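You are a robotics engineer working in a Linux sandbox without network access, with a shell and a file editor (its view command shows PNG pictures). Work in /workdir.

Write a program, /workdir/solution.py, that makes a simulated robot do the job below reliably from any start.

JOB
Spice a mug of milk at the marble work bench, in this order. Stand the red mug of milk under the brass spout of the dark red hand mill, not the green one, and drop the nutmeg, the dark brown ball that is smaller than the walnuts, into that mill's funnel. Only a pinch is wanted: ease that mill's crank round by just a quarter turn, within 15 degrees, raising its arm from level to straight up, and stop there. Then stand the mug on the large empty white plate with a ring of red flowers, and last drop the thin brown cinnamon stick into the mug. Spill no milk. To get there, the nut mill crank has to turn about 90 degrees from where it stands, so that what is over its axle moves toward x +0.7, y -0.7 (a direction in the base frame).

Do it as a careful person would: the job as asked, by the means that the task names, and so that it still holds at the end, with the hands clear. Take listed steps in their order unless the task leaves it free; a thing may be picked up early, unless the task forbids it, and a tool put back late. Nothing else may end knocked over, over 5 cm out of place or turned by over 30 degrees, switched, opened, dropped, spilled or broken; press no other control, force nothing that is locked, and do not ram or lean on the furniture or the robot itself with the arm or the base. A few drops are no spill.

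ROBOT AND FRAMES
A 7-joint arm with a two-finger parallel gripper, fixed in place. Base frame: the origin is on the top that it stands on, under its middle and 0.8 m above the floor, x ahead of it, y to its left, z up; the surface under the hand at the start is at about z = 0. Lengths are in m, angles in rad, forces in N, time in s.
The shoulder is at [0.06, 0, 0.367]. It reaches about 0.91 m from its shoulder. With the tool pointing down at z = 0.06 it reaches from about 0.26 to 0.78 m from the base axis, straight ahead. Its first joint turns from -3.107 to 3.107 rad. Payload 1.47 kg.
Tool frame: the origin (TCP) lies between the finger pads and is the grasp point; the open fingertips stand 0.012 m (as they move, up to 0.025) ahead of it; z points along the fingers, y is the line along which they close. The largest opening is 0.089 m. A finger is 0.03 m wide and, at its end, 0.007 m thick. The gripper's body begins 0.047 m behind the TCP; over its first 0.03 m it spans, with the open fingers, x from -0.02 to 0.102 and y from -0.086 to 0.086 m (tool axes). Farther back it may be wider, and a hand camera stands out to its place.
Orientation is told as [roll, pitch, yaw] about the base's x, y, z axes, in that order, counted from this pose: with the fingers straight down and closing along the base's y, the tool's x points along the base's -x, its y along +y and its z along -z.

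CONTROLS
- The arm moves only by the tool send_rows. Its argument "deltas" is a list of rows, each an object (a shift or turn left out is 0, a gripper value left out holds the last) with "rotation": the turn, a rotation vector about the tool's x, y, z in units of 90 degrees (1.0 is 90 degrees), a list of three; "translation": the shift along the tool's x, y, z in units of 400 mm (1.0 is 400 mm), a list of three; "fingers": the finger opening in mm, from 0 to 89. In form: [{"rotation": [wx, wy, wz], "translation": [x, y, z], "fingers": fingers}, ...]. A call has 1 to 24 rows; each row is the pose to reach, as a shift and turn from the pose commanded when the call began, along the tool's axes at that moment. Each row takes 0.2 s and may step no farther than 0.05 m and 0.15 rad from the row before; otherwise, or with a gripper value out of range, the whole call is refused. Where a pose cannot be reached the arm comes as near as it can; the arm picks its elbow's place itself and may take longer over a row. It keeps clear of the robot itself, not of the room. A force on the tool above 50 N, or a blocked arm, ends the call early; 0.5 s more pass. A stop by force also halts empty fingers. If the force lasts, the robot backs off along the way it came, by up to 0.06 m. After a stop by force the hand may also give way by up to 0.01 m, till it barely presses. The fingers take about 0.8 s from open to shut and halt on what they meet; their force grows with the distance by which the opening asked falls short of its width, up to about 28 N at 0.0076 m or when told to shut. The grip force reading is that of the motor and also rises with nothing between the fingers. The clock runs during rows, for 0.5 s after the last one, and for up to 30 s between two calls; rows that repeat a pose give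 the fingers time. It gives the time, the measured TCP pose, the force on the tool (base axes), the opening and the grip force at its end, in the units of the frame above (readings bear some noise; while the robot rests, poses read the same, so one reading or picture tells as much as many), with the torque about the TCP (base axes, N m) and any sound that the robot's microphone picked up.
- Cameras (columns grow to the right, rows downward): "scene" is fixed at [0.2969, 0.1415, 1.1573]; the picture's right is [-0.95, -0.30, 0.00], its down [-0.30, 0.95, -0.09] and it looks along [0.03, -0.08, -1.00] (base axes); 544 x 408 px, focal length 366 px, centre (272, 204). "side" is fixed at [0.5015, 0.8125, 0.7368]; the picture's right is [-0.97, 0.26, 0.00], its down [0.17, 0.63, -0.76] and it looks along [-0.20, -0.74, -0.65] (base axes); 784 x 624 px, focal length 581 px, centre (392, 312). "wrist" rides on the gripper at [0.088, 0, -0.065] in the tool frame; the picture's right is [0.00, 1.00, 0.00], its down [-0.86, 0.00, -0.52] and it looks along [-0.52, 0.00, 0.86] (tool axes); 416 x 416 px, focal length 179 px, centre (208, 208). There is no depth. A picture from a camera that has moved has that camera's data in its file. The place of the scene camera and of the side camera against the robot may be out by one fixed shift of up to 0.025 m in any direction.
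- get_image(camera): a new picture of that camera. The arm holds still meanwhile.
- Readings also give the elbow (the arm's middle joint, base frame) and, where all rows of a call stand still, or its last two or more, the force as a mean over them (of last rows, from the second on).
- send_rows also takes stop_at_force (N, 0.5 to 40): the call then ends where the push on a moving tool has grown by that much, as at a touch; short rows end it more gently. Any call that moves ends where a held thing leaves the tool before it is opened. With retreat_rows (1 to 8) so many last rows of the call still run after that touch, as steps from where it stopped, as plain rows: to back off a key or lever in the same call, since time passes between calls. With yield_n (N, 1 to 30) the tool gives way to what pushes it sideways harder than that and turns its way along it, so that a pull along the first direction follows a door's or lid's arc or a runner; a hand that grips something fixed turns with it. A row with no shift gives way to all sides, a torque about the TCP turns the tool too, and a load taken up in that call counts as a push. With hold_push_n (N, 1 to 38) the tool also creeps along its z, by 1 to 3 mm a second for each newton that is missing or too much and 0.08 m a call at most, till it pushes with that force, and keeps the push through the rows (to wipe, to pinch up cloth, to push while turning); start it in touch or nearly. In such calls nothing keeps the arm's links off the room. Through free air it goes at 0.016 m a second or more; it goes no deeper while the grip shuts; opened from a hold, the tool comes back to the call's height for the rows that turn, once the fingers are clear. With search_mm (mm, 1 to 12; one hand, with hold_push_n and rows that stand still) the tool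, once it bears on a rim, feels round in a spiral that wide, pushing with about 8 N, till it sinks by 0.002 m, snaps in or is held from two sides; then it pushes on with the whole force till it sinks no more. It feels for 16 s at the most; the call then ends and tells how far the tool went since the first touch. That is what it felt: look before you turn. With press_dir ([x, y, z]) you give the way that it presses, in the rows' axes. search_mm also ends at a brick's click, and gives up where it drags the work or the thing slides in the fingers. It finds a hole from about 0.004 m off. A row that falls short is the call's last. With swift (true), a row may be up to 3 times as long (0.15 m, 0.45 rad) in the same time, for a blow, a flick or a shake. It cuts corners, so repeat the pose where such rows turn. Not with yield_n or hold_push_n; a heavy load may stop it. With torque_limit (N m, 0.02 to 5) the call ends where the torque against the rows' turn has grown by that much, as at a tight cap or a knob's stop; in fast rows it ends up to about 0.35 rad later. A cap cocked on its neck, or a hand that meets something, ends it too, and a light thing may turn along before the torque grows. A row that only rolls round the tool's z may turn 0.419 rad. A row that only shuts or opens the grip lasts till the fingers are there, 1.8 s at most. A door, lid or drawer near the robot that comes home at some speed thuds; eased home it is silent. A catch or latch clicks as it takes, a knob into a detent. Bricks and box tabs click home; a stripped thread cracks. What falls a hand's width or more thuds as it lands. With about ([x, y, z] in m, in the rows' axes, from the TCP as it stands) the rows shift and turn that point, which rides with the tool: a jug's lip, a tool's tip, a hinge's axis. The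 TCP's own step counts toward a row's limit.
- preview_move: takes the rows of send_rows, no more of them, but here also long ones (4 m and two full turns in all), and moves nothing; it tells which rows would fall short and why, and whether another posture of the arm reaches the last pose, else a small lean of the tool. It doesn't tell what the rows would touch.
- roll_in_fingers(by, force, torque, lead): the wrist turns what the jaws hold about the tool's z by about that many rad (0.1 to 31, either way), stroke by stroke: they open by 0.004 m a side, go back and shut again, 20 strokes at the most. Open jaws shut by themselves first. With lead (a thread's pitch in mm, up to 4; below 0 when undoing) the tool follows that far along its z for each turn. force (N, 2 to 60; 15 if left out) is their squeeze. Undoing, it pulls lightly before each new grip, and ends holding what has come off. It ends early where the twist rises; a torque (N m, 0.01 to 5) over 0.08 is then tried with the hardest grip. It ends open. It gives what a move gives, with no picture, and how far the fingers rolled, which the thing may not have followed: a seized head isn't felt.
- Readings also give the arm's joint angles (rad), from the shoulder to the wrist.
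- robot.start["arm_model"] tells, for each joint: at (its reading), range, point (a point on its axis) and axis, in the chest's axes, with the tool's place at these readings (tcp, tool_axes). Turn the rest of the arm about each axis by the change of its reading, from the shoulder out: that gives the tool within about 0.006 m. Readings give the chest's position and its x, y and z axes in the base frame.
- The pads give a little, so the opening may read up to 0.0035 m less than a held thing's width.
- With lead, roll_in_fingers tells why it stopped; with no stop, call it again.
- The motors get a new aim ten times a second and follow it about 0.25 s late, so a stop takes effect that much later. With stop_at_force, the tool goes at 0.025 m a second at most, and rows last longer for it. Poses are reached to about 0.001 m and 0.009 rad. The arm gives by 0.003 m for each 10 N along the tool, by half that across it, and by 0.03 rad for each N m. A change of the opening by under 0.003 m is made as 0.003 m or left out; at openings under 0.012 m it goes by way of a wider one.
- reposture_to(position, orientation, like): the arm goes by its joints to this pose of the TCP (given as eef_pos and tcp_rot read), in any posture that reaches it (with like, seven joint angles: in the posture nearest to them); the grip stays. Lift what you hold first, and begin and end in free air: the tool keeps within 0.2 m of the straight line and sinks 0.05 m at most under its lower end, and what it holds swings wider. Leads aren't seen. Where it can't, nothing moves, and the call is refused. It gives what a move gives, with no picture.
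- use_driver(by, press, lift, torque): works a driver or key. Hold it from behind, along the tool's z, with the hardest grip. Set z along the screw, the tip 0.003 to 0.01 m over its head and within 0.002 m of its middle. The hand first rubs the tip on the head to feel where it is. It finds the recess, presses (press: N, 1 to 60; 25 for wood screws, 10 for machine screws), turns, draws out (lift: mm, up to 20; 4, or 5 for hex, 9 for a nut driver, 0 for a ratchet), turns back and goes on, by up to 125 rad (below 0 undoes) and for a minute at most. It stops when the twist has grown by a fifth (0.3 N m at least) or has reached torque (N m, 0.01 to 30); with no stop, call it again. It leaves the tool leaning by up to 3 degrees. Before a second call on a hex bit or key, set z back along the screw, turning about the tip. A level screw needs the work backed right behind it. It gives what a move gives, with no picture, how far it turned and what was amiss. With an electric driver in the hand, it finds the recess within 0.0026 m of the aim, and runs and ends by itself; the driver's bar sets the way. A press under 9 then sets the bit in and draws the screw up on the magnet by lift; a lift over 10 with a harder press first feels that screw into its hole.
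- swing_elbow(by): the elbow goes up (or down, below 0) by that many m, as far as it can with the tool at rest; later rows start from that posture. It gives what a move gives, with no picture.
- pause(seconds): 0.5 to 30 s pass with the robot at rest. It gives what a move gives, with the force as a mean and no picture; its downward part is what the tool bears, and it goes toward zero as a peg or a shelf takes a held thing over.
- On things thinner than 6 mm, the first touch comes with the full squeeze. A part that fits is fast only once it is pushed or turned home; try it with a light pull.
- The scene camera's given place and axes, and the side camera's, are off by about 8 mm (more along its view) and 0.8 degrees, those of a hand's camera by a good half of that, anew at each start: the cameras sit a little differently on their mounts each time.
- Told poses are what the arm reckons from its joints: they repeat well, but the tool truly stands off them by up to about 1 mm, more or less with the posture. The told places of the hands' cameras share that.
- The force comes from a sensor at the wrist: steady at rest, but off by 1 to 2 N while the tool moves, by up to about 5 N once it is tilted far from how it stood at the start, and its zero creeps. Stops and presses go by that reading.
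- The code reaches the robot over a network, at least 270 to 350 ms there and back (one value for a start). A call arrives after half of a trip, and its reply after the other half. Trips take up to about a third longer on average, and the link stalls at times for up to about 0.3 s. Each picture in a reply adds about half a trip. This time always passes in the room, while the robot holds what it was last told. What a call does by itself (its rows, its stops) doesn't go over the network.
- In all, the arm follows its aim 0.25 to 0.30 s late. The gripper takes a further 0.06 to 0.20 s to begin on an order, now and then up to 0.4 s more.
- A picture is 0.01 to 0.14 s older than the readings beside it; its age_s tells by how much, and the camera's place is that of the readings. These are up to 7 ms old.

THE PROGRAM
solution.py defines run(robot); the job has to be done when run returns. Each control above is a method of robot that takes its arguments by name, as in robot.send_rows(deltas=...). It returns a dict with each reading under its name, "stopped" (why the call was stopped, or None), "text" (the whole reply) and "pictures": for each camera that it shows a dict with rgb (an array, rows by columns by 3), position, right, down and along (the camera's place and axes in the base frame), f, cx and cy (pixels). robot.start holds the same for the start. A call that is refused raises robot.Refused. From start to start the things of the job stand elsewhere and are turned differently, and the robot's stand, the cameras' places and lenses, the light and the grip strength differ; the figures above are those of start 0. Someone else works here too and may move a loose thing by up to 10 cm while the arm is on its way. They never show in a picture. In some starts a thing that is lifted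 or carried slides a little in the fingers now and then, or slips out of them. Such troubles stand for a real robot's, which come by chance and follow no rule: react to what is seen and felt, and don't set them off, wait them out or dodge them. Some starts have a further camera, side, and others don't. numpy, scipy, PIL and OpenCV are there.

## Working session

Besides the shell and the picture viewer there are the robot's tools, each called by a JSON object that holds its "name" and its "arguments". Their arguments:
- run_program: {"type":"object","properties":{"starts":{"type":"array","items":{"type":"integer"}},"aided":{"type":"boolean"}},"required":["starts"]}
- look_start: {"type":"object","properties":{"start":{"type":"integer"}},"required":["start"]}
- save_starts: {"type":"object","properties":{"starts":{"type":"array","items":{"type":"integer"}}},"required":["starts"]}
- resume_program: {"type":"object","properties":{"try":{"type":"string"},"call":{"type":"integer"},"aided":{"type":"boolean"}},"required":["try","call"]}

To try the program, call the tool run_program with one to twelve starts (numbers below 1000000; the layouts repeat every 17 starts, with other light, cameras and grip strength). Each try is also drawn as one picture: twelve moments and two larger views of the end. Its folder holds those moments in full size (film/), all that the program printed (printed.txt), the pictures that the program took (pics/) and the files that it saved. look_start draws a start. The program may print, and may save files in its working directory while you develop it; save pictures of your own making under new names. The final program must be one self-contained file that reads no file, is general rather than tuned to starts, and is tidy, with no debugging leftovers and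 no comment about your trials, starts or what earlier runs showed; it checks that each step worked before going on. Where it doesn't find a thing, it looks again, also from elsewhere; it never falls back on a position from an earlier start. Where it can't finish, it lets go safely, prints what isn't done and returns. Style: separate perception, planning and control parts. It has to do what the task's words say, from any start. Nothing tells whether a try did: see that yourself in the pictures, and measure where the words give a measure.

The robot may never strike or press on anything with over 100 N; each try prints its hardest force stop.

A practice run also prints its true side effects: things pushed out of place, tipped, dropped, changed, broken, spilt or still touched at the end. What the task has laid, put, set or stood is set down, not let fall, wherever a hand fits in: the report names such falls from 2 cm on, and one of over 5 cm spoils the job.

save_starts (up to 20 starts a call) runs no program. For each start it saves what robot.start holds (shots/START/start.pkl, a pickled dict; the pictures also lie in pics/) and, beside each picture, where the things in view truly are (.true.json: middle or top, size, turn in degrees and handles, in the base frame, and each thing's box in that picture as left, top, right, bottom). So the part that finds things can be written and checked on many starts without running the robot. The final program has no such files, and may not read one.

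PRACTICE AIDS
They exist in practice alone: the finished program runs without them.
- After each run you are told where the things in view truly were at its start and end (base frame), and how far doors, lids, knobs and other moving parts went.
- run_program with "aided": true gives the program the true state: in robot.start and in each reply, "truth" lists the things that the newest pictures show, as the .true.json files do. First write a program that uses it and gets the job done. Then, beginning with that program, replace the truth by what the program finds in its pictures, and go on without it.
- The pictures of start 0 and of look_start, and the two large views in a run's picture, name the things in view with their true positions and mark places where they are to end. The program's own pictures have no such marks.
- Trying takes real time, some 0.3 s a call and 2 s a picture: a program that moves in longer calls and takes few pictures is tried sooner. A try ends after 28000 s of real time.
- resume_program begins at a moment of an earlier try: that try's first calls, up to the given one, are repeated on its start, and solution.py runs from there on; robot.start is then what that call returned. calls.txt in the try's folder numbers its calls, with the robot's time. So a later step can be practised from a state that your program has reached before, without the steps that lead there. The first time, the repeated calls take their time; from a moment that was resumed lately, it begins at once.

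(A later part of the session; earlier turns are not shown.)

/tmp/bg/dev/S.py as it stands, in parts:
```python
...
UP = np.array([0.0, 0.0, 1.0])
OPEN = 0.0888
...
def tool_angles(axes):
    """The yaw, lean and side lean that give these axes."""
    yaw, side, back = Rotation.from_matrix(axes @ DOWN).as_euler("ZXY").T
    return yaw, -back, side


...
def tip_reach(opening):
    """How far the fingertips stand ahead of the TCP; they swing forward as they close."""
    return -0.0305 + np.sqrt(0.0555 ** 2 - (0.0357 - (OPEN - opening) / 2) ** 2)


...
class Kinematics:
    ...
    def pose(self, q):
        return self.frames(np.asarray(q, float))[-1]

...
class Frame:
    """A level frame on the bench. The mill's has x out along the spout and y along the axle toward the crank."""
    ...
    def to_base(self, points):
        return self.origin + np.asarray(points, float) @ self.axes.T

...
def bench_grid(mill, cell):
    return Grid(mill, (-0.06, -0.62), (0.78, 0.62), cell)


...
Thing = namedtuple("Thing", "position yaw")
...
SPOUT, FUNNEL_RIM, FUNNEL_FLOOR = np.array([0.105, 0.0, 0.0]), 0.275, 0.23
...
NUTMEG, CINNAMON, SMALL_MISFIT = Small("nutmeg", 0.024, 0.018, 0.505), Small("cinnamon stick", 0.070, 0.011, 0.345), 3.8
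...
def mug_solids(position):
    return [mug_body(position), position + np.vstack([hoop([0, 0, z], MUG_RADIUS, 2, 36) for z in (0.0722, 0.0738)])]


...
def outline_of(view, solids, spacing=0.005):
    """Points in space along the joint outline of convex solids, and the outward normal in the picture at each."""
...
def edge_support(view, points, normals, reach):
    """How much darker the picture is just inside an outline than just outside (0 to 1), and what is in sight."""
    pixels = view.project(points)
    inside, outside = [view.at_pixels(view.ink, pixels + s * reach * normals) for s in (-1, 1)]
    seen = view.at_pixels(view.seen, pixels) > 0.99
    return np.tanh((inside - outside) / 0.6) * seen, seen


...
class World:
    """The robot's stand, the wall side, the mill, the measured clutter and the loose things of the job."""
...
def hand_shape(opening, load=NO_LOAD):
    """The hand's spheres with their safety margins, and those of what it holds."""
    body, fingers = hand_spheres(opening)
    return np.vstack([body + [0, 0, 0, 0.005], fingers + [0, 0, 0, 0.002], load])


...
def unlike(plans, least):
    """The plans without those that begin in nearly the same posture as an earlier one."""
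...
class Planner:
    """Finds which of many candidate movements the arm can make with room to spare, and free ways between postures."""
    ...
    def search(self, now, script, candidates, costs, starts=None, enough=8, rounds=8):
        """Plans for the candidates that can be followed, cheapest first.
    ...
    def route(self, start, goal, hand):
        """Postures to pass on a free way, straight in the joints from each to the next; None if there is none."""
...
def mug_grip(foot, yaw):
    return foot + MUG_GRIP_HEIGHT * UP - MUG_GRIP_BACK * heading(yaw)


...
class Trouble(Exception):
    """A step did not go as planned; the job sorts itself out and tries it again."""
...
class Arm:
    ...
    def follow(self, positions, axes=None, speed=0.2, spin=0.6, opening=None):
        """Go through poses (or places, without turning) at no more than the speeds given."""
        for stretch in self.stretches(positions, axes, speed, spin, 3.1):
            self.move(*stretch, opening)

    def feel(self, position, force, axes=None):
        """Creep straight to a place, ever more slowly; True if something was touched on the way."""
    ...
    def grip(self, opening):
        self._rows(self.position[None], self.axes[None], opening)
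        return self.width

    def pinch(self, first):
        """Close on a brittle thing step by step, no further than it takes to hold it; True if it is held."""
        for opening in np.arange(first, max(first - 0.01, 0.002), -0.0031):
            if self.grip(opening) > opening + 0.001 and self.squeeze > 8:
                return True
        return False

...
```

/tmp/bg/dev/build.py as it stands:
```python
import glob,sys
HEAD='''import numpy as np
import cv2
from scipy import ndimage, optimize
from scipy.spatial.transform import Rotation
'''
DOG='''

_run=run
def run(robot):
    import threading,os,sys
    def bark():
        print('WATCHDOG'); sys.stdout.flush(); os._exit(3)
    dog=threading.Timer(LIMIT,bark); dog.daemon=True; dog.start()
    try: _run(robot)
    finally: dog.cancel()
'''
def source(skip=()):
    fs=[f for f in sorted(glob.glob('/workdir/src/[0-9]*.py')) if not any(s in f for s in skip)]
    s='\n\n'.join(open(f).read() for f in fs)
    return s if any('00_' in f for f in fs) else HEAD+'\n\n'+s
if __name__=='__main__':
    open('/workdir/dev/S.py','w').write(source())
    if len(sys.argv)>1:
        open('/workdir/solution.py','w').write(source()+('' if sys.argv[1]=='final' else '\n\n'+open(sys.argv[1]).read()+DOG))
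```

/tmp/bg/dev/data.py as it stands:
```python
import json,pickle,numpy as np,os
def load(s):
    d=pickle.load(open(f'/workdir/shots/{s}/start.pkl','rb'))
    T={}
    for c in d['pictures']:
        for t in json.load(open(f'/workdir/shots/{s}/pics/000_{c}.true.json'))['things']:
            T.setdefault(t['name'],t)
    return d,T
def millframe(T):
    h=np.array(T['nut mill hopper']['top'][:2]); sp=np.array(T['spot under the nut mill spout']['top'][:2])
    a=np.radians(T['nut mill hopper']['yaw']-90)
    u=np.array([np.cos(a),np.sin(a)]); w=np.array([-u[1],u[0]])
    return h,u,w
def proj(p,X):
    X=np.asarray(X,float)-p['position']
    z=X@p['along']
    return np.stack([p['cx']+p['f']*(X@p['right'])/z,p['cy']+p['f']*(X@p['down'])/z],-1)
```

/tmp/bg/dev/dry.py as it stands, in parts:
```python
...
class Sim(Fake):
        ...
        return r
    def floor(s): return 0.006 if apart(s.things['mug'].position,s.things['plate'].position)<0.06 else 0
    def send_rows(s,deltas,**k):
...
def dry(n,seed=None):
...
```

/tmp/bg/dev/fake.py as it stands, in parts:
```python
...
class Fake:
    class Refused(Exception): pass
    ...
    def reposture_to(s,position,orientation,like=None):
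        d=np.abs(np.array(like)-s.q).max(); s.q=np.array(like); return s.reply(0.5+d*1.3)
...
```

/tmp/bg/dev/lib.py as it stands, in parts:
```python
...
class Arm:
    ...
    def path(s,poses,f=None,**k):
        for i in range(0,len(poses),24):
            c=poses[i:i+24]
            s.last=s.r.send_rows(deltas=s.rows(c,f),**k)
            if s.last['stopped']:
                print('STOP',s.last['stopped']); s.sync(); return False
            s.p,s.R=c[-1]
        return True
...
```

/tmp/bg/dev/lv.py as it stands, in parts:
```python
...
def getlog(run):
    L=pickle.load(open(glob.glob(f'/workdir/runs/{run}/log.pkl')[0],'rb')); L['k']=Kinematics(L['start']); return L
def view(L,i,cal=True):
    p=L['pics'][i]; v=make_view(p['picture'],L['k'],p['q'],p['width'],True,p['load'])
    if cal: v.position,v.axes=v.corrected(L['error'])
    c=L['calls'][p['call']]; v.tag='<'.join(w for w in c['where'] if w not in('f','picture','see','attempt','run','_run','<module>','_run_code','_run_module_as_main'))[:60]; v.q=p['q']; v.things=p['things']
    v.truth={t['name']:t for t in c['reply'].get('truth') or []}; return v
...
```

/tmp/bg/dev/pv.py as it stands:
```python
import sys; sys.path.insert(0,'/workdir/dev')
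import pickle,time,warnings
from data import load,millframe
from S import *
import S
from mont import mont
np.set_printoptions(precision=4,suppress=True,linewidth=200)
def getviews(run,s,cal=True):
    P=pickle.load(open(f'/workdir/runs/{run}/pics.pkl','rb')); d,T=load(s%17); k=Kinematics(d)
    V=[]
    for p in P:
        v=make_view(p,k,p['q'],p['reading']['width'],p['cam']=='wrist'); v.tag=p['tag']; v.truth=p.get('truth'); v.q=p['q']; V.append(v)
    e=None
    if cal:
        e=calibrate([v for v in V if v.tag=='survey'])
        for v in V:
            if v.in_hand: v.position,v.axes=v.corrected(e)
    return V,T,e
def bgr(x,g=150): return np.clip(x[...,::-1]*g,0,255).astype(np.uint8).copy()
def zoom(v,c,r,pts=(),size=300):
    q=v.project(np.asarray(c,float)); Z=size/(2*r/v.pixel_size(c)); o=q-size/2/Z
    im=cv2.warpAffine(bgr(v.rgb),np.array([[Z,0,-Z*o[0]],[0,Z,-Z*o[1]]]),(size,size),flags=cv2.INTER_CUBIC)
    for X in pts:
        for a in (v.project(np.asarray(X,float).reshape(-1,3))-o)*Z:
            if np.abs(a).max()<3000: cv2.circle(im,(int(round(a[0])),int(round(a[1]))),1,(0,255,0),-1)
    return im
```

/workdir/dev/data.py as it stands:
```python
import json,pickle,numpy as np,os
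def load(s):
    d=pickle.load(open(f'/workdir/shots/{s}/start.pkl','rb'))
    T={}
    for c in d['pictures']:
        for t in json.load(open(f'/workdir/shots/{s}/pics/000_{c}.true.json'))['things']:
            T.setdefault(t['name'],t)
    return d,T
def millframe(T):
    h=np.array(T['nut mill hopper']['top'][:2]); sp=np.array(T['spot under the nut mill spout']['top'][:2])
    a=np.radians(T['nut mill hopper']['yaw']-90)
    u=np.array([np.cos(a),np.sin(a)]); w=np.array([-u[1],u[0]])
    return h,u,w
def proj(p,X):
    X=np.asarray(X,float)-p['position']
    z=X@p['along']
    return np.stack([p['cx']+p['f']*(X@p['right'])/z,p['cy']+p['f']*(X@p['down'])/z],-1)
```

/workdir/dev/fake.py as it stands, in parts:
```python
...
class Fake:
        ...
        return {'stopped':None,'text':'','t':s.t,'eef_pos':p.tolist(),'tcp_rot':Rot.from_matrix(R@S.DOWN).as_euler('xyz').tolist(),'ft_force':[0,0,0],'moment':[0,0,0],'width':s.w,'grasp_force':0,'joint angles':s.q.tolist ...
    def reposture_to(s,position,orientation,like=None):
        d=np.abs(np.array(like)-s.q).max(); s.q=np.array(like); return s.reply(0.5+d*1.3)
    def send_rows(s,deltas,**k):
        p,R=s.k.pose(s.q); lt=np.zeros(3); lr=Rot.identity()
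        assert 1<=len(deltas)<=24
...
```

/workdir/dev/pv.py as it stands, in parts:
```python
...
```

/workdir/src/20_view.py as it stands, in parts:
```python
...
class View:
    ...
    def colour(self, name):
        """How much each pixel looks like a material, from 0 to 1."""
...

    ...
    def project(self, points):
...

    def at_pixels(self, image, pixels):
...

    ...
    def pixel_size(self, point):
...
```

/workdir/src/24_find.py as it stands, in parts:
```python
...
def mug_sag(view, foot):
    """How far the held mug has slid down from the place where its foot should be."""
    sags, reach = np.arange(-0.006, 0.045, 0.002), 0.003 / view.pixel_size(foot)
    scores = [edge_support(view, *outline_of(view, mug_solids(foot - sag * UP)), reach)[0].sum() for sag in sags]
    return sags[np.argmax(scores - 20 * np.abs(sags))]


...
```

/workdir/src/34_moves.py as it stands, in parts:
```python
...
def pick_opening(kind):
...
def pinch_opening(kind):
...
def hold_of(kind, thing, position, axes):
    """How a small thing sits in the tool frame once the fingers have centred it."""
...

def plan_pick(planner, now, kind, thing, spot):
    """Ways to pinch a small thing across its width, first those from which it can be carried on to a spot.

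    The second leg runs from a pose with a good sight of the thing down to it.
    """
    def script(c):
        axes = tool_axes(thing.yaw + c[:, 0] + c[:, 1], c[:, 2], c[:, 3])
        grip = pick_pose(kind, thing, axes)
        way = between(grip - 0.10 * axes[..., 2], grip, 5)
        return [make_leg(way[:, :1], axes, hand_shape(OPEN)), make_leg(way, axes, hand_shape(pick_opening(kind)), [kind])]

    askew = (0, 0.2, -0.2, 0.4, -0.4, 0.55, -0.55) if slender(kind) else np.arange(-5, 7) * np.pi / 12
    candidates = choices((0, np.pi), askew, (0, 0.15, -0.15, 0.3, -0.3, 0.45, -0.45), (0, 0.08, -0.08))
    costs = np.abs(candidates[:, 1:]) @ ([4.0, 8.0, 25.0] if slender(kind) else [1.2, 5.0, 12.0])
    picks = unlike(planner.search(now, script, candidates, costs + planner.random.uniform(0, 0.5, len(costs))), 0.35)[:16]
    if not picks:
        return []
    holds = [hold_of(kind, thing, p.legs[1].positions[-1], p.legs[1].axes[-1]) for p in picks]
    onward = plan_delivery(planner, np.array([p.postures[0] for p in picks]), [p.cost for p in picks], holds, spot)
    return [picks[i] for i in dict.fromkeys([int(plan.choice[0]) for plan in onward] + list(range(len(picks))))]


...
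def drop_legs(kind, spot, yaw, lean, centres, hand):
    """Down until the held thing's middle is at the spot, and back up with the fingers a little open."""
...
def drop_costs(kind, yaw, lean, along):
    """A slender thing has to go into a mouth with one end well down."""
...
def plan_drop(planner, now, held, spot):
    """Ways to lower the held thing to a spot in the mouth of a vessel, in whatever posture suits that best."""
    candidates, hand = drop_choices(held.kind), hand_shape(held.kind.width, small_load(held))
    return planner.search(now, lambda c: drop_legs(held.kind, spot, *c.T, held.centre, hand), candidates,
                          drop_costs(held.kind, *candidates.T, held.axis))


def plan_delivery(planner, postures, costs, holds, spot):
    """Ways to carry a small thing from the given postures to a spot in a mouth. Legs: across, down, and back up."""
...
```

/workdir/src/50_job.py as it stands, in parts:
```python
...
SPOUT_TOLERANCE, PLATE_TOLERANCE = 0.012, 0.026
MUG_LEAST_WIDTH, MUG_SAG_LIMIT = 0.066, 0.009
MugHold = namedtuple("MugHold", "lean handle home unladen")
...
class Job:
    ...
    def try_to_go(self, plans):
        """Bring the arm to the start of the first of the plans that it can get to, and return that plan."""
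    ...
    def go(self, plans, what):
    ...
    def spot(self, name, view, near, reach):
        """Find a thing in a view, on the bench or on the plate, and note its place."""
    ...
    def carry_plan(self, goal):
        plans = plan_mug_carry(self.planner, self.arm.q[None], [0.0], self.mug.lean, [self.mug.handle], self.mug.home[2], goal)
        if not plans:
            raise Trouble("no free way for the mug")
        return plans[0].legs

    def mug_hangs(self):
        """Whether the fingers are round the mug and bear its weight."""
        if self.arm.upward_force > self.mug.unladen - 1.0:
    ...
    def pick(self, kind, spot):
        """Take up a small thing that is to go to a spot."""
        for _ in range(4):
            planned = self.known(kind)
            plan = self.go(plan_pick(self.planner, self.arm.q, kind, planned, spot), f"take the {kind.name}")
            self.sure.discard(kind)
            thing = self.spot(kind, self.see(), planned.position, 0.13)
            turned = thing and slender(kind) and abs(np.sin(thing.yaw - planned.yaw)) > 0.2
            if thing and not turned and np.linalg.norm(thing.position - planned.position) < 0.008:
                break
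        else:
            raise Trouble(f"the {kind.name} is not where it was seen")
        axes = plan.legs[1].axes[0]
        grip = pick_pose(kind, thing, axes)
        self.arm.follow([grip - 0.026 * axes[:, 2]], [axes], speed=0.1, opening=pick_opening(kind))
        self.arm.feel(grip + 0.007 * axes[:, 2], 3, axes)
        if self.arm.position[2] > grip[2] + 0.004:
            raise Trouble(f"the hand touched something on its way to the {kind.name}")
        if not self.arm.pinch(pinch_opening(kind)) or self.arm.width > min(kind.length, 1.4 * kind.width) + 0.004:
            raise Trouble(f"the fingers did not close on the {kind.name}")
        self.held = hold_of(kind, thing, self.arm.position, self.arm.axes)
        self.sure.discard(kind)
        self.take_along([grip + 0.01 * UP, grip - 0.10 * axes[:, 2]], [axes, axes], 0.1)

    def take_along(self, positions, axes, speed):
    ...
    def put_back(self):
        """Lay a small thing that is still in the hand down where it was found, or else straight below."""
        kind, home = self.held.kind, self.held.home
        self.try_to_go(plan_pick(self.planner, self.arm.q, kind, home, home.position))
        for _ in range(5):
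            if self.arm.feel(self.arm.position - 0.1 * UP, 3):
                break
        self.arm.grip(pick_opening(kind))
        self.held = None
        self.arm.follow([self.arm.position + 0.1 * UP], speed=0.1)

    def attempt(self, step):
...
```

View /workdir/v/m.png

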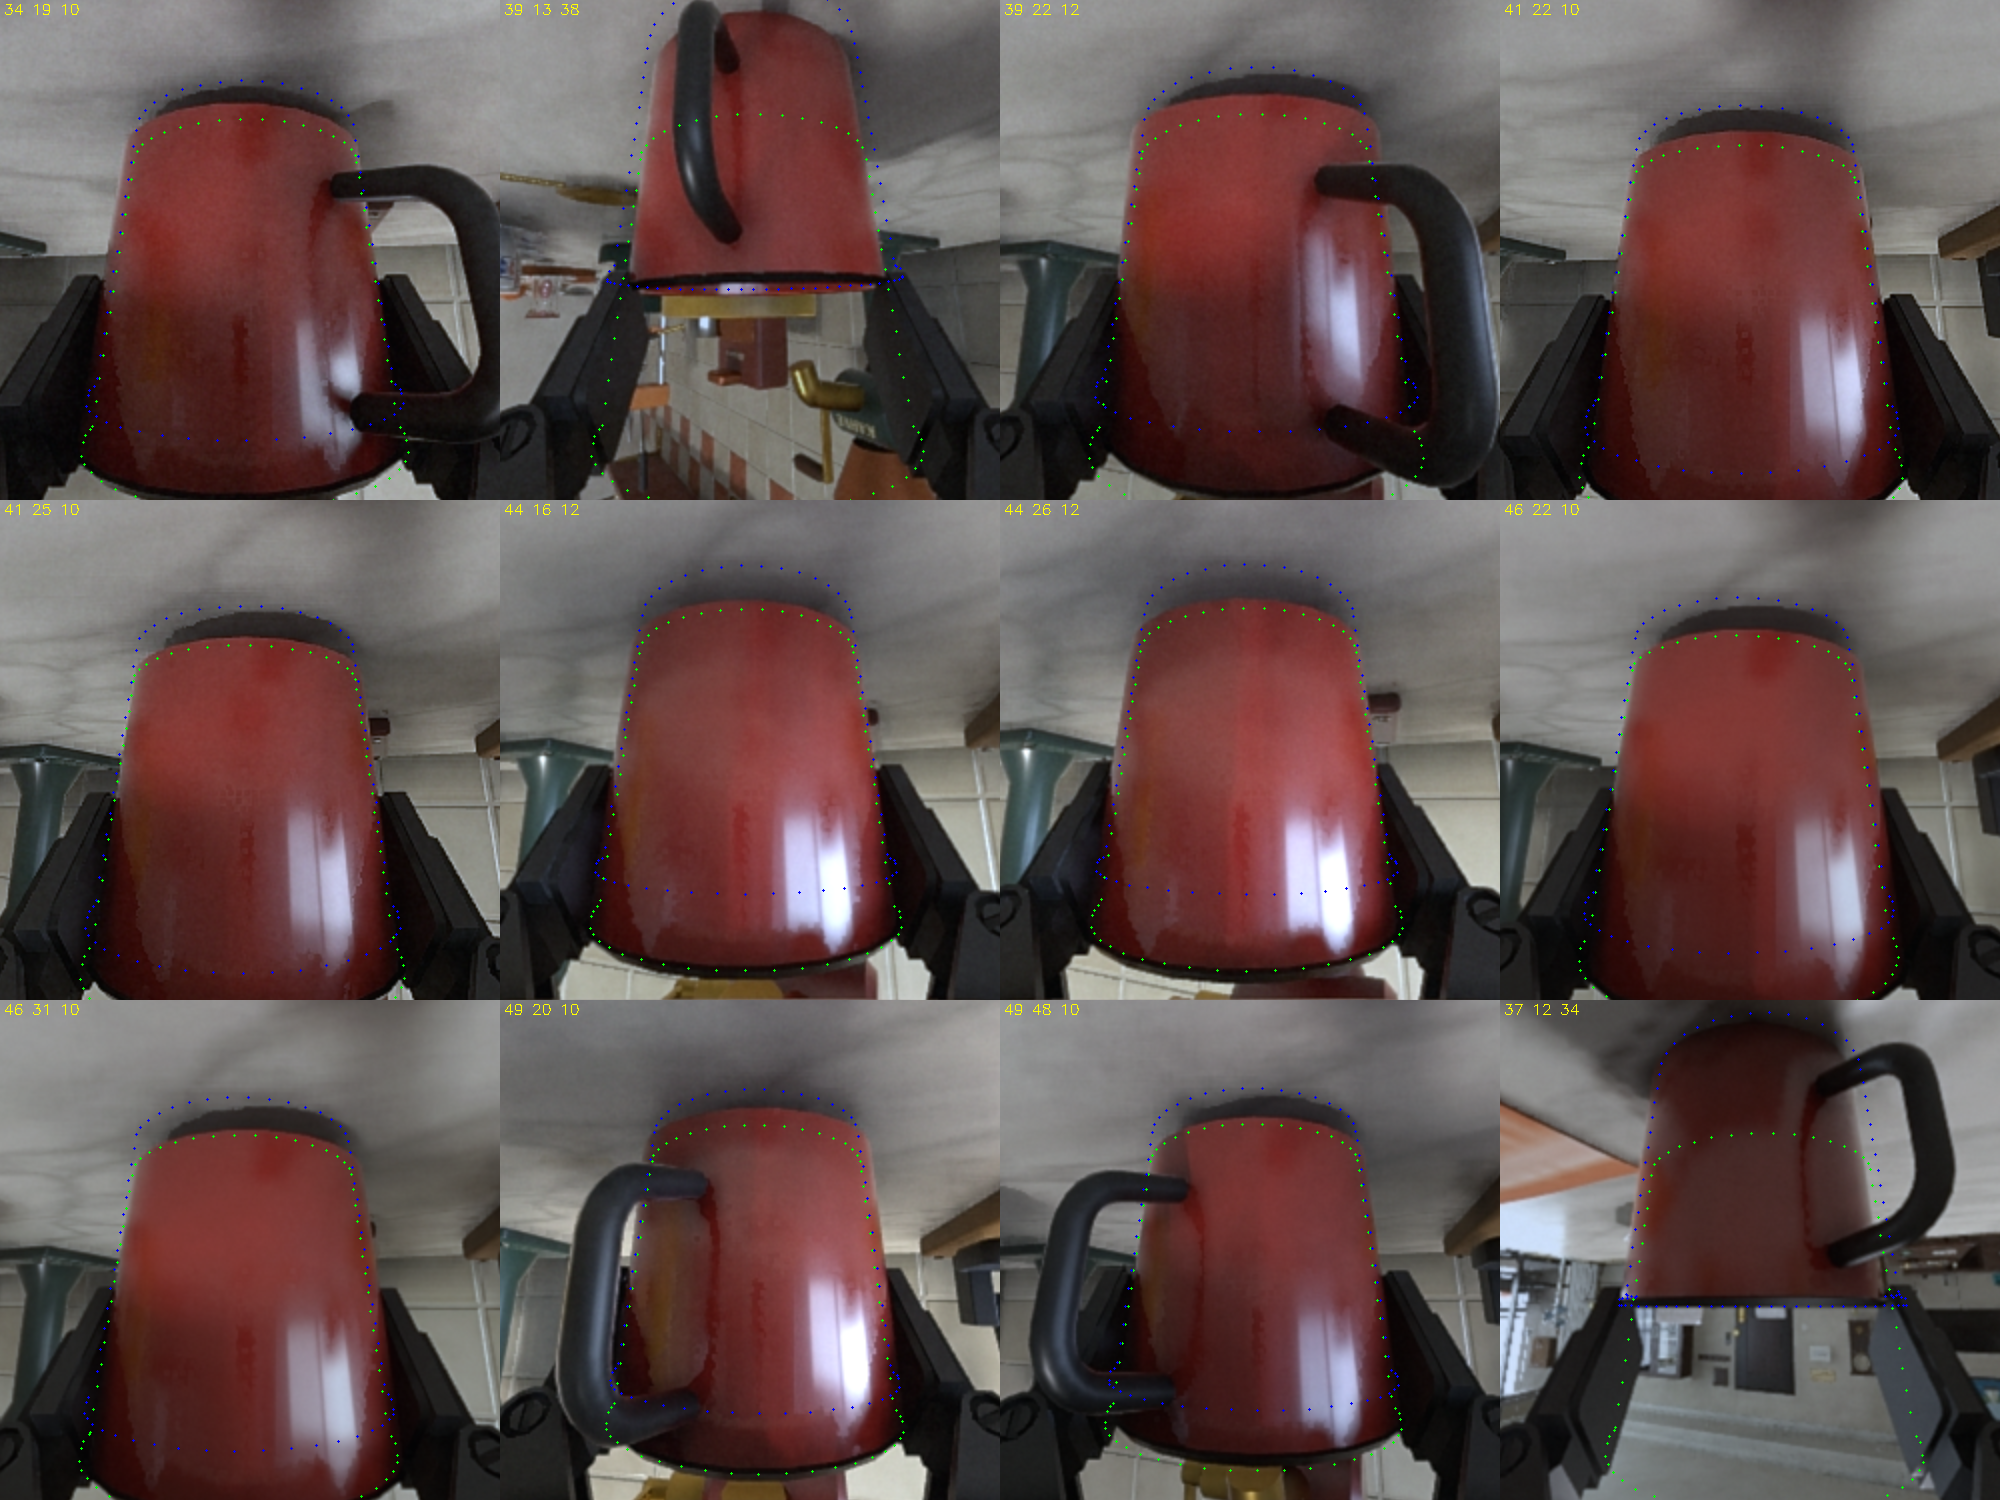

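```bash
cd /workdir; export OMP_NUM_THREADS=1 OPENBLAS_NUM_THREADS=1; sed -n 1,142p src/20_view.py | grep -n "def colour" -B22 -A22; cat > /tmp/sag2.py <<'E'
import sys; sys.path.insert(0,'/workdir/dev')
from lv import *
import glob
for d in sorted(glob.glob('/workdir/runs/009_*')+glob.glob('/workdir/runs/008_*')):
    run=d.split('/')[-1]
    L=getlog(run); out=[]
    for i,p in enumerate(L['pics']):
        c=L['calls'][p['call']]
        if 'carry' not in c['where']: continue
        v=view(L,i); pos,ax=L['k'].pose(p['q']); pos=np.array(L['calls'][p['call']-1]['reply']['eef_pos']); foot=pos-mug_grip(np.zeros(3),tool_angles(ax)[0])
        sags, reach = np.arange(-0.006, 0.045, 0.002), 0.003 / v.pixel_size(foot)
        red=v.colour('red'); sc=[]
        for sag in sags:
            pts,nn=outline_of(v, mug_solids(foot - sag * UP)); px=v.project(pts)
            a,b=[v.at_pixels(red,px+s*reach*nn) for s in(-1,1)]
            sc.append(((a-b)*(v.at_pixels(v.seen,px)>0.99)).sum())
        sc=np.array(sc); s=sags[np.argmax(sc-20*np.abs(sags))]
        out.append(f'{round(s*1000)}'+(f'({i}:{sc.max():.0f}/{sc[2:6].max():.0f})' if s>0.005 else ''))
    print(run,' '.join(out))
E
time python3 /tmp/sag2.py
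```

```text
1-# ---------------------------------------------------------------- perception: pictures
2-
3-def ramp(x, low, high):
4-    return np.clip((x - low) / (high - low), 0, 1)
5-
6-
7-class View:
8-    """One picture with its camera's place; what the robot itself hides is marked as unseen."""
9-
10-    def __init__(self, picture, robot_spheres, in_hand):
11-        self.in_hand = in_hand
12-        self.told = np.array(picture["position"], float), Rotation.from_matrix(
13-            np.column_stack([picture["right"], picture["down"], picture["along"]])).as_matrix()
14-        self.position, self.axes = self.told
15-        self.f, self.centre = picture["f"], np.array([picture["cx"], picture["cy"]]) - 0.5
16-        self.raw = np.ascontiguousarray(picture["rgb"][..., :3])
17-        self.seen = self._past_robot(robot_spheres)
18-        self.rgb = self._balanced()
19-        r, g, b = np.moveaxis(np.log(self.rgb + 0.1), -1, 0)
20-        self.rosy, self.golden = r - g, g - b
21-        self.ink, self.dark = -np.minimum(g, b), -np.maximum(r, g)
22-
23:    def colour(self, name):
24-        """How much each pixel looks like a material, from 0 to 1."""
25-        rosy, golden = self.rosy, self.golden
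26-        return {"red": lambda: ramp(rosy, 0.12, 0.35) * ramp(rosy - 2 * golden, 0.0, 0.2),
27-                "copper": lambda: ramp(rosy, 0.3, 0.5) * ramp(golden, 0.1, 0.25),
28-                "brass": lambda: ramp(golden, 0.15, 0.35) * ramp(golden - rosy, -0.05, 0.1),
29-                "wood": lambda: ramp(rosy + golden, 0.08, 0.25) * ramp(self.dark, 0.2, 0.5)}[name]()
30-
31-    def corrected(self, error):
32-        position, axes = self.told
33-        return position + axes @ error[:3], axes @ Rotation.from_rotvec(error[3:]).as_matrix()
34-
35-    def rays(self, pixels, axes=None):
36-        flat = np.concatenate([(pixels - self.centre) / self.f, np.ones(pixels.shape[:-1] + (1,))], -1)
37-        return flat / np.linalg.norm(flat, axis=-1, keepdims=True) @ (self.axes if axes is None else axes).T
38-
39-    def project(self, points):
40-        local = (points - self.position) @ self.axes
41-        return np.where(local[..., 2:] > 0.01, self.centre + self.f * local[..., :2] / np.maximum(local[..., 2:], 0.01), -1e3)
42-
43-    def at_pixels(self, image, pixels):
44-        grid = pixels.reshape(-1, pixels.shape[-2], 2).astype(np.float32)
45-        return cv2.remap(image, grid, None, cv2.INTER_LINEAR).reshape(pixels.shape[:-1] + image.shape[2:])
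008_start17 
008_start18 
008_start20 
008_start21 
008_start26 
008_start27 
008_start28 
008_start30 
009_start34 2 2 2 2 2 2 2 2 2 2 2 2 2 2 2 2 2 2 2 2 2 2 2 2 0 2 2 2 0 2
009_start35 0 2 2 2 2 2 2 2 2 2 2 2 2 2 0 0 2 2 2 0
009_start37 2 0 2 32(12:34/7) 2 0 0 2 0 0 0 2 0 0 0 0 0 0 0 0 0 0 2 0 0 2 2 2 0 2 0 0 0 0 0 2 2 2 2 2 0 0 2
009_start38 0 0 2 0 0 0 0 0 2 0 0 0 2 0 2 2 2 0
009_start39 2 0 2 2 8(13:20/19) 2 2 2 2 2 2 8(22:28/26) 2 2 2 2 0 2 2 2 2 2 2 2 2 2 0 2 2 2 2 2 2 2 2 2 2 2 2 2 2 2 2 2
009_start41 4 4 2 2 2 2 2 2 2 2 2 4 4 4 4 4 4 4 4 4 4 4 4 4 4 4 4 4 4 4 4 4 4 4 4 4 4 4 4 4 4 4
009_start44 0 0 0 0 0 0 0 2 0 2 2 0 0 4 0 4 2 2 0 0 0 0 0 2 2 2 2 2 2 2 2 2 0 2 2 2 2 2 2 2 2 0 2 2
009_start45 0 0 0 2 0 0 0 0 0 0 2 0
009_start46 2 0 0 2 0 0 2 0 0 0 0 0 0 2 2 0 2 2 0 0 0 2 2 2 2 2 2 2 2 2 2 2 2 2 2 2 2 2 2 2 2 2 2 2 2 2 2 2 2 2 2
009_start47 2 0 0 2 0 0 0 0 0 2 2 2 2 2 2 2 2 2 2 2 2 2 2 2 2 2 2 2 2 2 2 2 2 2
009_start48 2 0 0 0 0 0 0 2 0 0 0 0 2 2 2 2 2 2 2 0 0 0 0 0 0 0 0 0 0 0 0 0 0 0 0 0 0 0 0 0 0 0 0 0
009_start49 2 2 2 2 2 2 8(15:26/20) 6(16:25/18) 8(17:22/18) 6(18:18/15) 6(19:20/17) 6(20:26/23) 2 2 2 2 2 2 2 2 2 2 2 4 4 2 2 2 2 2 2 2 2 2 2 2 2 2 2 2 2 2 2 2 2
real	0m10.630s
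user	0m10.325s
sys	0m0.399s
```

```bash
cd /workdir; export OMP_NUM_THREADS=1 OPENBLAS_NUM_THREADS=1; python3 - <<'E'
s=open('/tmp/sag2.py').read()
s=s.replace("sc.append(((a-b)*(v.at_pixels(v.seen,px)>0.99)).sum())","e,seen=edge_support(v,pts,nn,reach); sc.append((e+W*(a-b)*seen).sum())").replace("import glob","import glob; W=float(sys.argv[1])").replace("+glob.glob('/workdir/runs/008_*')","")
open('/tmp/sag3.py','w').write(s)
E
python3 /tmp/sag3.py 0.4; python3 /tmp/sag3.py 0.8
```

```text
009_start34 2 2 2 0 0 2 0 0 0 2 12(19:25/24) 6(34:23/21) 6(35:21/18) 6(36:24/20) 2 0 2 2 0 0 0 0 0 2 0 0 0 0 0 0
009_start35 0 2 0 0 0 0 0 0 0 0 0 0 0 0 0 0 0 0 2 0
009_start37 0 0 2 36(12:50/13) 0 0 0 0 0 0 0 2 0 0 0 0 0 0 0 0 0 0 2 0 0 0 0 0 0 0 0 0 0 0 0 0 0 0 0 0 0 0 0
009_start38 0 0 0 0 0 0 0 0 0 0 0 0 0 0 0 0 0 0
009_start39 0 0 2 2 30(13:24/15) 0 2 0 2 2 0 10(22:27/23) 2 2 2 0 0 0 0 2 2 0 0 0 0 0 0 0 0 0 0 0 2 0 0 2 2 2 0 0 2 0 2 0
009_start41 2 2 2 2 2 2 2 2 2 2 2 2 2 2 2 4 4 4 4 4 4 4 4 4 4 4 4 4 2 4 4 2 4 2 4 4 4 4 4 4 2 4
009_start44 0 0 0 0 0 0 0 0 -2 -2 -2 -2 -2 -2 0 8(26:23/22) 0 0 0 0 0 0 0 0 0 0 0 0 0 0 0 0 0 0 0 0 0 0 0 2 2 0 2 0
009_start45 0 0 0 0 0 0 0 0 0 0 0 0
009_start46 0 0 0 0 0 0 0 0 0 0 0 0 0 10(22:20/17) 0 0 0 0 0 0 0 2 2 2 2 2 2 2 2 2 2 2 2 2 2 2 2 2 2 2 2 2 2 2 2 2 2 2 2 2 2
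009_start47 0 0 0 0 0 0 0 0 0 0 2 2 2 2 2 2 2 2 2 2 2 2 2 2 2 2 2 2 2 2 2 2 2 2
009_start48 0 0 0 0 0 -2 0 0 0 0 0 0 0 2 0 2 2 0 0 -2 0 0 0 0 0 -2 0 -2 0 -2 -2 -2 0 -2 0 -2 0 0 0 0 0 0 0 0
009_start49 2 2 2 2 2 2 8(15:25/20) 0 0 0 0 10(20:25/23) 0 0 0 0 0 0 0 0 0 0 0 2 2 2 0 2 2 2 2 2 2 2 2 2 2 2 2 2 2 2 2 2 2
009_start34 2 2 2 2 2 2 2 0 0 2 2 2 2 2 2 0 2 2 2 2 0 0 0 2 0 2 2 2 0 0
009_start35 0 2 0 0 2 0 0 0 0 2 0 0 0 0 0 0 0 0 2 0
009_start37 0 0 2 36(12:63/16) 0 0 0 0 0 0 0 2 0 0 0 0 0 0 0 0 0 0 2 0 0 0 0 0 0 0 0 0 0 0 0 0 0 0 0 0 0 0 0
009_start38 0 0 0 0 0 0 0 0 0 0 0 0 0 0 0 2 0 0
009_start39 0 0 2 2 30(13:31/22) 0 2 0 2 2 2 8(22:37/33) 2 2 2 0 0 0 2 2 2 0 0 2 0 0 0 0 0 0 0 0 2 2 0 2 2 2 0 2 2 0 2 0
009_start41 4 2 2 2 2 2 2 2 2 2 2 2 4 2 2 4 4 4 4 4 4 4 4 4 4 4 4 4 2 4 4 2 4 2 4 4 4 4 4 4 2 4
009_start44 0 0 0 0 0 0 0 0 -2 -2 -2 0 -2 2 0 4 0 0 0 0 0 0 0 0 0 2 2 2 2 2 0 0 0 2 0 2 2 0 2 2 2 0 2 0
009_start45 0 0 0 0 0 0 0 0 0 0 0 0
009_start46 0 0 0 0 0 0 0 0 0 0 0 0 0 0 0 0 0 0 0 0 0 2 2 2 2 2 2 2 2 2 2 2 2 2 2 2 2 2 2 2 2 2 2 2 2 2 2 2 2 2 2
009_start47 0 0 0 0 0 0 0 0 0 0 2 2 2 2 2 2 2 2 2 2 2 2 2 2 2 2 2 2 2 2 2 2 2 2
009_start48 0 0 0 0 0 -2 0 0 0 0 0 0 2 2 2 2 2 2 2 0 0 0 0 0 0 0 0 -2 0 -2 -2 0 0 0 0 0 0 0 0 0 0 0 0 0
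009_start49 2 2 2 2 2 2 8(15:35/28) 8(16:30/29) 8(17:28/25) 6(18:27/24) 6(19:28/28) 10(20:33/30) 0 0 0 0 0 2 0 0 2 2 2 2 2 2 2 2 2 2 2 2 2 2 2 2 2 2 2 2 2 2 2 2 2
```

```bash
cd /workdir; export OMP_NUM_THREADS=1 OPENBLAS_NUM_THREADS=1; cp -r src /tmp/src_009; python3 - <<'E'
def sub(f,a,b):
    s=open(f).read(); assert s.count(a)==1,(f,a,s.count(a)); open(f,'w').write(s.replace(a,b))
sub('src/24_find.py','''    """How far the held mug has slid down from the place where its foot should be."""
    sags, reach = np.arange(-0.006, 0.045, 0.002), 0.003 / view.pixel_size(foot)
    scores = [edge_support(view, *outline_of(view, mug_solids(foot - sag * UP)), reach)[0].sum() for sag in sags]
''','''    """How far the held mug has slid down from where its foot should be. The red tells its edge from its shadow's."""
    sags, reach, red, scores = np.arange(-0.006, 0.045, 0.002), 0.003 / view.pixel_size(foot), view.colour("red"), []
    for sag in sags:
        points, normals = outline_of(view, mug_solids(foot - sag * UP))
        support, seen = edge_support(view, points, normals, reach)
        inside, outside = [view.at_pixels(red, view.project(points) + s * reach * normals) for s in (-1, 1)]
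        scores.append(np.sum(support + 0.8 * seen * (inside - outside)))
''')
sub('src/50_job.py','0.066, 0.009','0.066, 0.013')
sub('src/34_moves.py','''    picks = unlike(planner.search(now, script, candidates, costs + planner.random.uniform(0, 0.5, len(costs))), 0.35)[:16]
    if not picks:
        return []
    holds = [hold_of(kind, thing, p.legs[1].positions[-1], p.legs[1].axes[-1]) for p in picks]
    onward = plan_delivery(planner, np.array([p.postures[0] for p in picks]), [p.cost for p in picks], holds, spot)
    return [picks[i] for i in dict.fromkeys([int(plan.choice[0]) for plan in onward] + list(range(len(picks))))]
''','''    found = planner.search(now, script, candidates, costs + planner.random.uniform(0, 0.5, len(costs)))
    found = sorted(unlike(found, 0.35), key=lambda plan: plan.cost + 4 * wrist_flipped(plan.postures[0]))
    for picks in [found[i:i + 12] for i in range(0, min(len(found), 60), 12) if spot is not None]:
        holds = [hold_of(kind, thing, p.legs[1].positions[-1], p.legs[1].axes[-1]) for p in picks]
        onward = plan_delivery(planner, np.array([p.postures[0] for p in picks]), [p.cost for p in picks], holds, spot)
        if onward:
            return [picks[i] for i in dict.fromkeys(int(plan.choice[0]) for plan in onward)]
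    return found
''')
sub('src/34_moves.py','''def plan_pick(planner, now, kind, thing, spot):
    """Ways to pinch a small thing across its width, first those from which it can be carried on to a spot.
''','''def wrist_flipped(q):
    """Whether the wrist is bent backward. It can't be brought over to the other side with a thing in the hand."""
    return q[5] < 0


def plan_pick(planner, now, kind, thing, spot=None):
    """Ways to pinch a small thing across its width; if there are any, only those from which it can go on to a spot.
''')
sub('src/34_moves.py','''    return planner.search(now, lambda c: drop_legs(held.kind, spot, *c.T, held.centre, hand), candidates,
                          drop_costs(held.kind, *candidates.T, held.axis))
''','''    plans = planner.search(now, lambda c: drop_legs(held.kind, spot, *c.T, held.centre, hand), candidates,
                           drop_costs(held.kind, *candidates.T, held.axis), enough=40)
    return same_wrist_first(plans, now)
''')
sub('src/34_moves.py','''def plan_pick(planner''','''def same_wrist_first(plans, now):
    return sorted(plans, key=lambda plan: wrist_flipped(plan.postures[0]) != wrist_flipped(now))


def plan_pick(planner''')
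sub('src/50_job.py','''        if not plans:
            return self.go(plan_drop(self.planner, self.arm.q, self.held, spot), what).legs
        across, down, up = plans[0].legs
        self.take_along(across.positions, across.axes, 0.2)
        return down, up
''','''        if plans:
            across, down, up = plans[0].legs
            self.take_along(across.positions, across.axes, 0.2)
            return down, up
        plan = self.try_to_go(plan_drop(self.planner, self.arm.q, self.held, spot))
        if not plan:
            self.put_back()
            raise Trouble(f"no free way to {what}")
        return plan.legs
''')
sub('src/50_job.py','''        self.try_to_go(plan_pick(self.planner, self.arm.q, kind, home, home.position))
        for _ in range(5):
            if self.arm.feel(self.arm.position - 0.1 * UP, 3):
                break
        self.arm.grip(pick_opening(kind))
        self.held = None
        self.arm.follow([self.arm.position + 0.1 * UP], speed=0.1)
''','''        plan = self.try_to_go(same_wrist_first(plan_pick(self.planner, self.arm.q, kind, home), self.arm.q))
        if plan:
            self.arm.follow(plan.legs[1].positions[:-1], plan.legs[1].axes[:-1], speed=0.1)
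        for _ in range(5):
            if self.arm.feel(self.arm.position - 0.1 * UP, 3):
                break
        self.arm.grip(pick_opening(kind))
        self.world.things[kind], self.held = home._replace(position=self.arm.position * [1, 1, 0] + kind.width / 2 * UP), None
        self.arm.follow([self.arm.position - 0.1 * self.arm.axes[:, 2]], speed=0.1)
''')
sub('src/50_job.py','''        if not self.arm.pinch(pinch_opening(kind))''','''        self.arm.follow([self.arm.position - (tip_reach(kind.width) - tip_reach(pick_opening(kind))) * axes[:, 2]])
        if not self.arm.pinch(pinch_opening(kind))''')
sub('dev/dry.py','''    def floor(s)''','''    def reposture_to(s,position,orientation,like=None):
        if s.grasp and like[5]*s.q[5]<0: print('refused',end=' '); raise s.Refused('no way')
        return Fake.reposture_to(s,position,orientation,like)
    def floor(s)''')
E
grep -n "NUTMEG\b.*=\|CINNAMON.*=" src/24_find.py | head; python3 dev/build.py; python3 dev/dry.py 0 1 3 4 5 6 7 8 9 10 11 12 13 14 15 16 2>&1 | cut -c1-250
```

```text
10:NUTMEG, CINNAMON, SMALL_MISFIT = Small("nutmeg", 0.024, 0.018, 0.505), Small("cinnamon stick", 0.070, 0.011, 0.345), 3.8
== 0 None The job is done.
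   wall 9 sim 222 calls 226 ['mug tilt45u', 'nut tilt17u', 'cra tilt50u', 'mug tilt45u', 'cin tilt26t'] {'plan_look': 0.5, 'route': 0.3, 'plan_mug_carry': 4.8, 'plan_mug_grasp': 2.8, 'plan_delivery': 2.3, 'plan_pick': 1.4, 'plan_crank': 0.2}
== 1 None The job is done.
   wall 10 sim 234 calls 235 ['mug tilt45u', 'nut tilt18u', 'cra tilt50u', 'mug tilt45u', 'cin tilt0t'] {'plan_look': 0.5, 'route': 0.4, 'plan_mug_carry': 4.8, 'plan_mug_grasp': 2.8, 'plan_delivery': 2.6, 'plan_pick': 1.8, 'plan_crank': 0.3}
== 3 None The job is done.
   wall 9 sim 226 calls 228 ['mug tilt45u', 'nut tilt0u', 'cra tilt50u', 'mug tilt45u', 'cin tilt26t'] {'plan_look': 0.5, 'route': 0.3, 'plan_mug_carry': 4.8, 'plan_mug_grasp': 2.6, 'plan_delivery': 2.6, 'plan_pick': 1.7, 'plan_crank': 0.2}
== 4 None The job is done.
   wall 10 sim 246 calls 256 ['mug tilt45u', 'nut tilt26t', 'cra tilt62t', 'mug tilt45u', 'cin tilt9u'] {'plan_look': 0.5, 'route': 0.2, 'plan_mug_carry': 4.6, 'plan_mug_grasp': 2.7, 'plan_delivery': 3.3, 'plan_pick': 2.5, 'plan_crank': 0.3}
== 5 None The job is done.
   wall 9 sim 231 calls 238 ['mug tilt45u', 'nut tilt9u', 'cra tilt50t', 'mug tilt45u', 'cin tilt26u'] {'plan_look': 0.5, 'route': 0.5, 'plan_mug_carry': 4.6, 'plan_mug_grasp': 2.6, 'plan_delivery': 2.4, 'plan_pick': 1.6, 'plan_crank': 0.3}
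== 6 None The job is done.
   wall 9 sim 224 calls 217 ['mug tilt45u', 'nut tilt0t', 'cra tilt50u', 'mug tilt45u', 'cin tilt0u'] {'plan_look': 0.5, 'route': 0.2, 'plan_mug_carry': 4.3, 'plan_mug_grasp': 2.5, 'plan_delivery': 2.3, 'plan_pick': 1.5, 'plan_crank': 0.3}
== 7 None The job is done.
   wall 10 sim 227 calls 220 ['mug tilt45u', 'nut tilt9t', 'cra tilt50t', 'mug tilt45u', 'cin tilt9t'] {'plan_look': 0.6, 'route': 0.3, 'plan_mug_carry': 4.7, 'plan_mug_grasp': 2.9, 'plan_delivery': 2.9, 'plan_pick': 2.0, 'plan_crank': 0.3}
== 8 None The job is done.
   wall 9 sim 222 calls 227 ['mug tilt45u', 'nut tilt9t', 'cra tilt50u', 'mug tilt45u', 'cin tilt17u'] {'plan_look': 0.5, 'route': 0.2, 'plan_mug_carry': 5.0, 'plan_mug_grasp': 2.7, 'plan_delivery': 2.3, 'plan_pick': 1.5, 'plan_crank': 0.3}
== 9 None The job is done.
   wall 9 sim 234 calls 240 ['mug tilt45u', 'nut tilt9u', 'cra tilt50u', 'mug tilt45u', 'cin tilt26u'] {'plan_look': 0.5, 'route': 0.2, 'plan_mug_carry': 4.8, 'plan_mug_grasp': 2.7, 'plan_delivery': 2.5, 'plan_pick': 1.6, 'plan_crank': 0.3}
== 10 None The job is done.
   wall 9 sim 204 calls 221 ['mug tilt45u', 'nut tilt5t', 'cra tilt38u', 'mug tilt45u', 'cin tilt17t'] {'plan_look': 0.5, 'route': 0.2, 'plan_mug_carry': 4.9, 'plan_mug_grasp': 2.8, 'plan_delivery': 2.5, 'plan_pick': 1.6, 'plan_crank': 0.2}
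== 11 None The job is done.
   wall 9 sim 223 calls 235 ['mug tilt45u', 'nut tilt17t', 'cra tilt61t', 'mug tilt45u', 'cin tilt0u'] {'plan_look': 0.5, 'route': 0.2, 'plan_mug_carry': 4.1, 'plan_mug_grasp': 2.3, 'plan_delivery': 2.7, 'plan_pick': 1.9, 'plan_crank': 0.3}
== 12 None     route None [-1.3   1.14 -2.44  2.48  0.54  1.89  2.75] [ 0.93  0.43  0.38  2.25 -0.83  1.2  -0.35] [0.044 0.052]
The job is done.
   wall 6 sim 239 calls 246 ['mug tilt45u', 'nut tilt17u', 'cra tilt50u', 'mug tilt45u', 'cin tilt9u'] {'plan_look': 0.4, 'route': 1.2, 'plan_mug_carry': 2.6, 'plan_mug_grasp': 1.5, 'plan_delivery': 1.2, 'plan_pick': 0.8, 'plan_crank': 0.1}
== 13 None The job is done.
   wall 6 sim 235 calls 234 ['mug tilt45u', 'nut tilt9t', 'cra tilt62u', 'mug tilt45u', 'cin tilt9t'] {'plan_look': 0.3, 'route': 0.2, 'plan_mug_carry': 2.6, 'plan_mug_grasp': 1.5, 'plan_delivery': 1.7, 'plan_pick': 1.2, 'plan_crank': 0.1}
== 14 None The job is done.
   wall 5 sim 246 calls 259 ['mug tilt45u', 'nut tilt9t', 'cra tilt50u', 'mug tilt45u', 'cin tilt9t'] {'plan_look': 0.3, 'route': 0.1, 'plan_mug_carry': 2.4, 'plan_mug_grasp': 1.3, 'plan_delivery': 1.3, 'plan_pick': 0.9, 'plan_crank': 0.1}
== 15 None The job is done.
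   wall 8 sim 228 calls 234 ['mug tilt45u', 'nut tilt17t', 'cra tilt50t', 'mug tilt45u', 'cin tilt17u'] {'plan_look': 0.4, 'route': 0.1, 'plan_mug_carry': 3.5, 'plan_mug_grasp': 2.0, 'plan_delivery': 3.0, 'plan_pick': 2.1, 'plan_crank': 0.2}
== 16 None The job is done.
   wall 9 sim 241 calls 247 ['mug tilt45u', 'nut tilt17u', 'cra tilt62u', 'mug tilt45u', 'cin tilt26u'] {'plan_look': 0.5, 'route': 0.2, 'plan_mug_carry': 4.5, 'plan_mug_grasp': 2.6, 'plan_delivery': 2.4, 'plan_pick': 1.5, 'plan_crank': 0.2}
```

```bash
cd /workdir; export OMP_NUM_THREADS=1 OPENBLAS_NUM_THREADS=1; cat > /tmp/rp.py <<'E'
import sys; sys.path.insert(0,'/workdir/dev')
from lv import *
KEY={'mug':'mug','plate':'plate','nutmeg':NUTMEG,'cinnamon stick':CINNAMON}
def world_of(L,pic):
    w=World(); w.mill=Frame(*L['mill']); w.grid=bench_grid(w.mill,0.003); w.relief=L['relief'].copy()
    for k,v in L['pics'][pic]['things'].items(): w.things[KEY[k]]=Thing(*v)
    return w
if __name__=='__main__':
  for run in ('35','38','45','34','41','46'):
    L=getlog('009_start'+run)
    i=[j for j,c in enumerate(L['calls']) if 'pick' in c['where'] and c['name']=='reposture_to' and 'locate' not in c['where']][0]
    q=np.array([c for c in L['calls'][:i] if 'joint angles' in c.get('reply',{})][-1]['reply']['joint angles'])
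    pic=[j for j,p in enumerate(L['pics']) if p['call']>i][0]
    w=world_of(L,pic); mouth=w.mill.to_base([0,0,FUNNEL_FLOOR+0.028])
    for seed in range(3):
        pl=Planner(L['k'],w); pl.random=np.random.default_rng(seed); t=time.time()
        P=plan_pick(pl,q,NUTMEG,w.things[NUTMEG],mouth); p=P[0]
        held=hold_of(NUTMEG,w.things[NUTMEG],p.legs[1].positions[-1],p.legs[1].axes[-1])
        D=plan_delivery(pl,p.postures[:1],[0.],[held],mouth)
        print(run,q.round(1),len(P),round(p.cost,1),p.postures[0].round(1),'deliv',len(D),'route',len(pl.route(q,p.postures[0],hand_shape(OPEN)) or []),round(time.time()-t,1))
E
python3 /tmp/rp.py
```

```text
35 [ 0.3  0.7 -0.7  1.8 -2.6 -1.2 -0.2] 12 6.1 [-0.2  0.3 -0.1  2.3  0.4  0.9  0.4] deliv 42 route 3 2.2
35 [ 0.3  0.7 -0.7  1.8 -2.6 -1.2 -0.2] 9 5.9 [ 0.3  0.1 -0.4  2.6  0.   0.6 -0.2] deliv 44 route 1 1.5
35 [ 0.3  0.7 -0.7  1.8 -2.6 -1.2 -0.2] 12 5.9 [ 0.2  0.4 -0.5  2.3  0.5  1.   0.2] deliv 41 route 3 1.9
38 [-0.6  0.5  0.6  2.  -0.7  0.8 -1.4] 1 7.7 [-0.9  0.5  1.1  2.6  2.6 -0.7  0.8] deliv 2 route 2 2.4
38 [-0.6  0.5  0.6  2.  -0.7  0.8 -1.4] 13 6.5 [ 1.2  0.7 -1.   2.4 -2.6 -0.9 -0.8] deliv 0 route 2 3.0
38 [-0.6  0.5  0.6  2.  -0.7  0.8 -1.4] 1 9.3 [-1.9  0.8  1.6  2.8 -0.8  1.1 -2.2] deliv 34 route 2 2.2
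45 [ 0.5  0.9 -1.1  1.7 -2.2 -0.9 -0.3] 36 2.1 [ 0.7  0.5 -1.1  2.5 -2.3 -0.7 -0.1] deliv 0 route 1 6.8
45 [ 0.5  0.9 -1.1  1.7 -2.2 -0.9 -0.3] 29 2.0 [ 0.7  0.5 -1.1  2.5 -2.4 -0.7 -0.3] deliv 0 route 1 6.6
45 [ 0.5  0.9 -1.1  1.7 -2.2 -0.9 -0.3] 28 1.9 [ 0.7  0.5 -1.1  2.5 -2.4 -0.7 -0.3] deliv 0 route 1 6.6
34 [-0.1  0.   0.9  2.5  0.   0.8  0.1] 6 2.7 [-0.   0.2  0.9  2.6 -0.1  0.8  0.2] deliv 41 route 1 1.3
34 [-0.1  0.   0.9  2.5  0.   0.8  0.1] 5 2.8 [-0.1  0.1  0.9  2.6 -0.   0.8  0.3] deliv 41 route 1 1.2
34 [-0.1  0.   0.9  2.5  0.   0.8  0.1] 6 2.8 [-0.   0.2  0.9  2.6 -0.1  0.8  0.2] deliv 43 route 1 1.1
41 [-0.6  0.2  1.   2.5  2.6 -0.9 -0.2] 3 3.7 [-1.5  0.4  1.3  2.6  2.7 -0.6 -1.6] deliv 8 route 1 1.2
41 [-0.6  0.2  1.   2.5  2.6 -0.9 -0.2] 3 3.7 [-1.2  0.3  1.2  2.6  2.6 -0.6 -1.1] deliv 13 route 1 1.1
41 [-0.6  0.2  1.   2.5  2.6 -0.9 -0.2] 3 3.5 [-1.7  0.6  1.3  2.5  2.6 -0.6 -1.6] deliv 9 route 1 1.2
46 [ 0.2  0.1 -0.4  2.6 -2.6 -0.8  0.6] 2 5.7 [ 0.5 -0.  -0.1  2.7 -0.1  0.7 -0.2] deliv 46 route 1 2.3
46 [ 0.2  0.1 -0.4  2.6 -2.6 -0.8  0.6] 3 5.6 [ 0.8 -0.  -0.4  2.7 -0.   0.7 -0. ] deliv 44 route 1 2.1
46 [ 0.2  0.1 -0.4  2.6 -2.6 -0.8  0.6] 2 5.6 [ 0.6 -0.  -0.2  2.7 -0.   0.7 -0. ] deliv 45 route 1 1.7
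```

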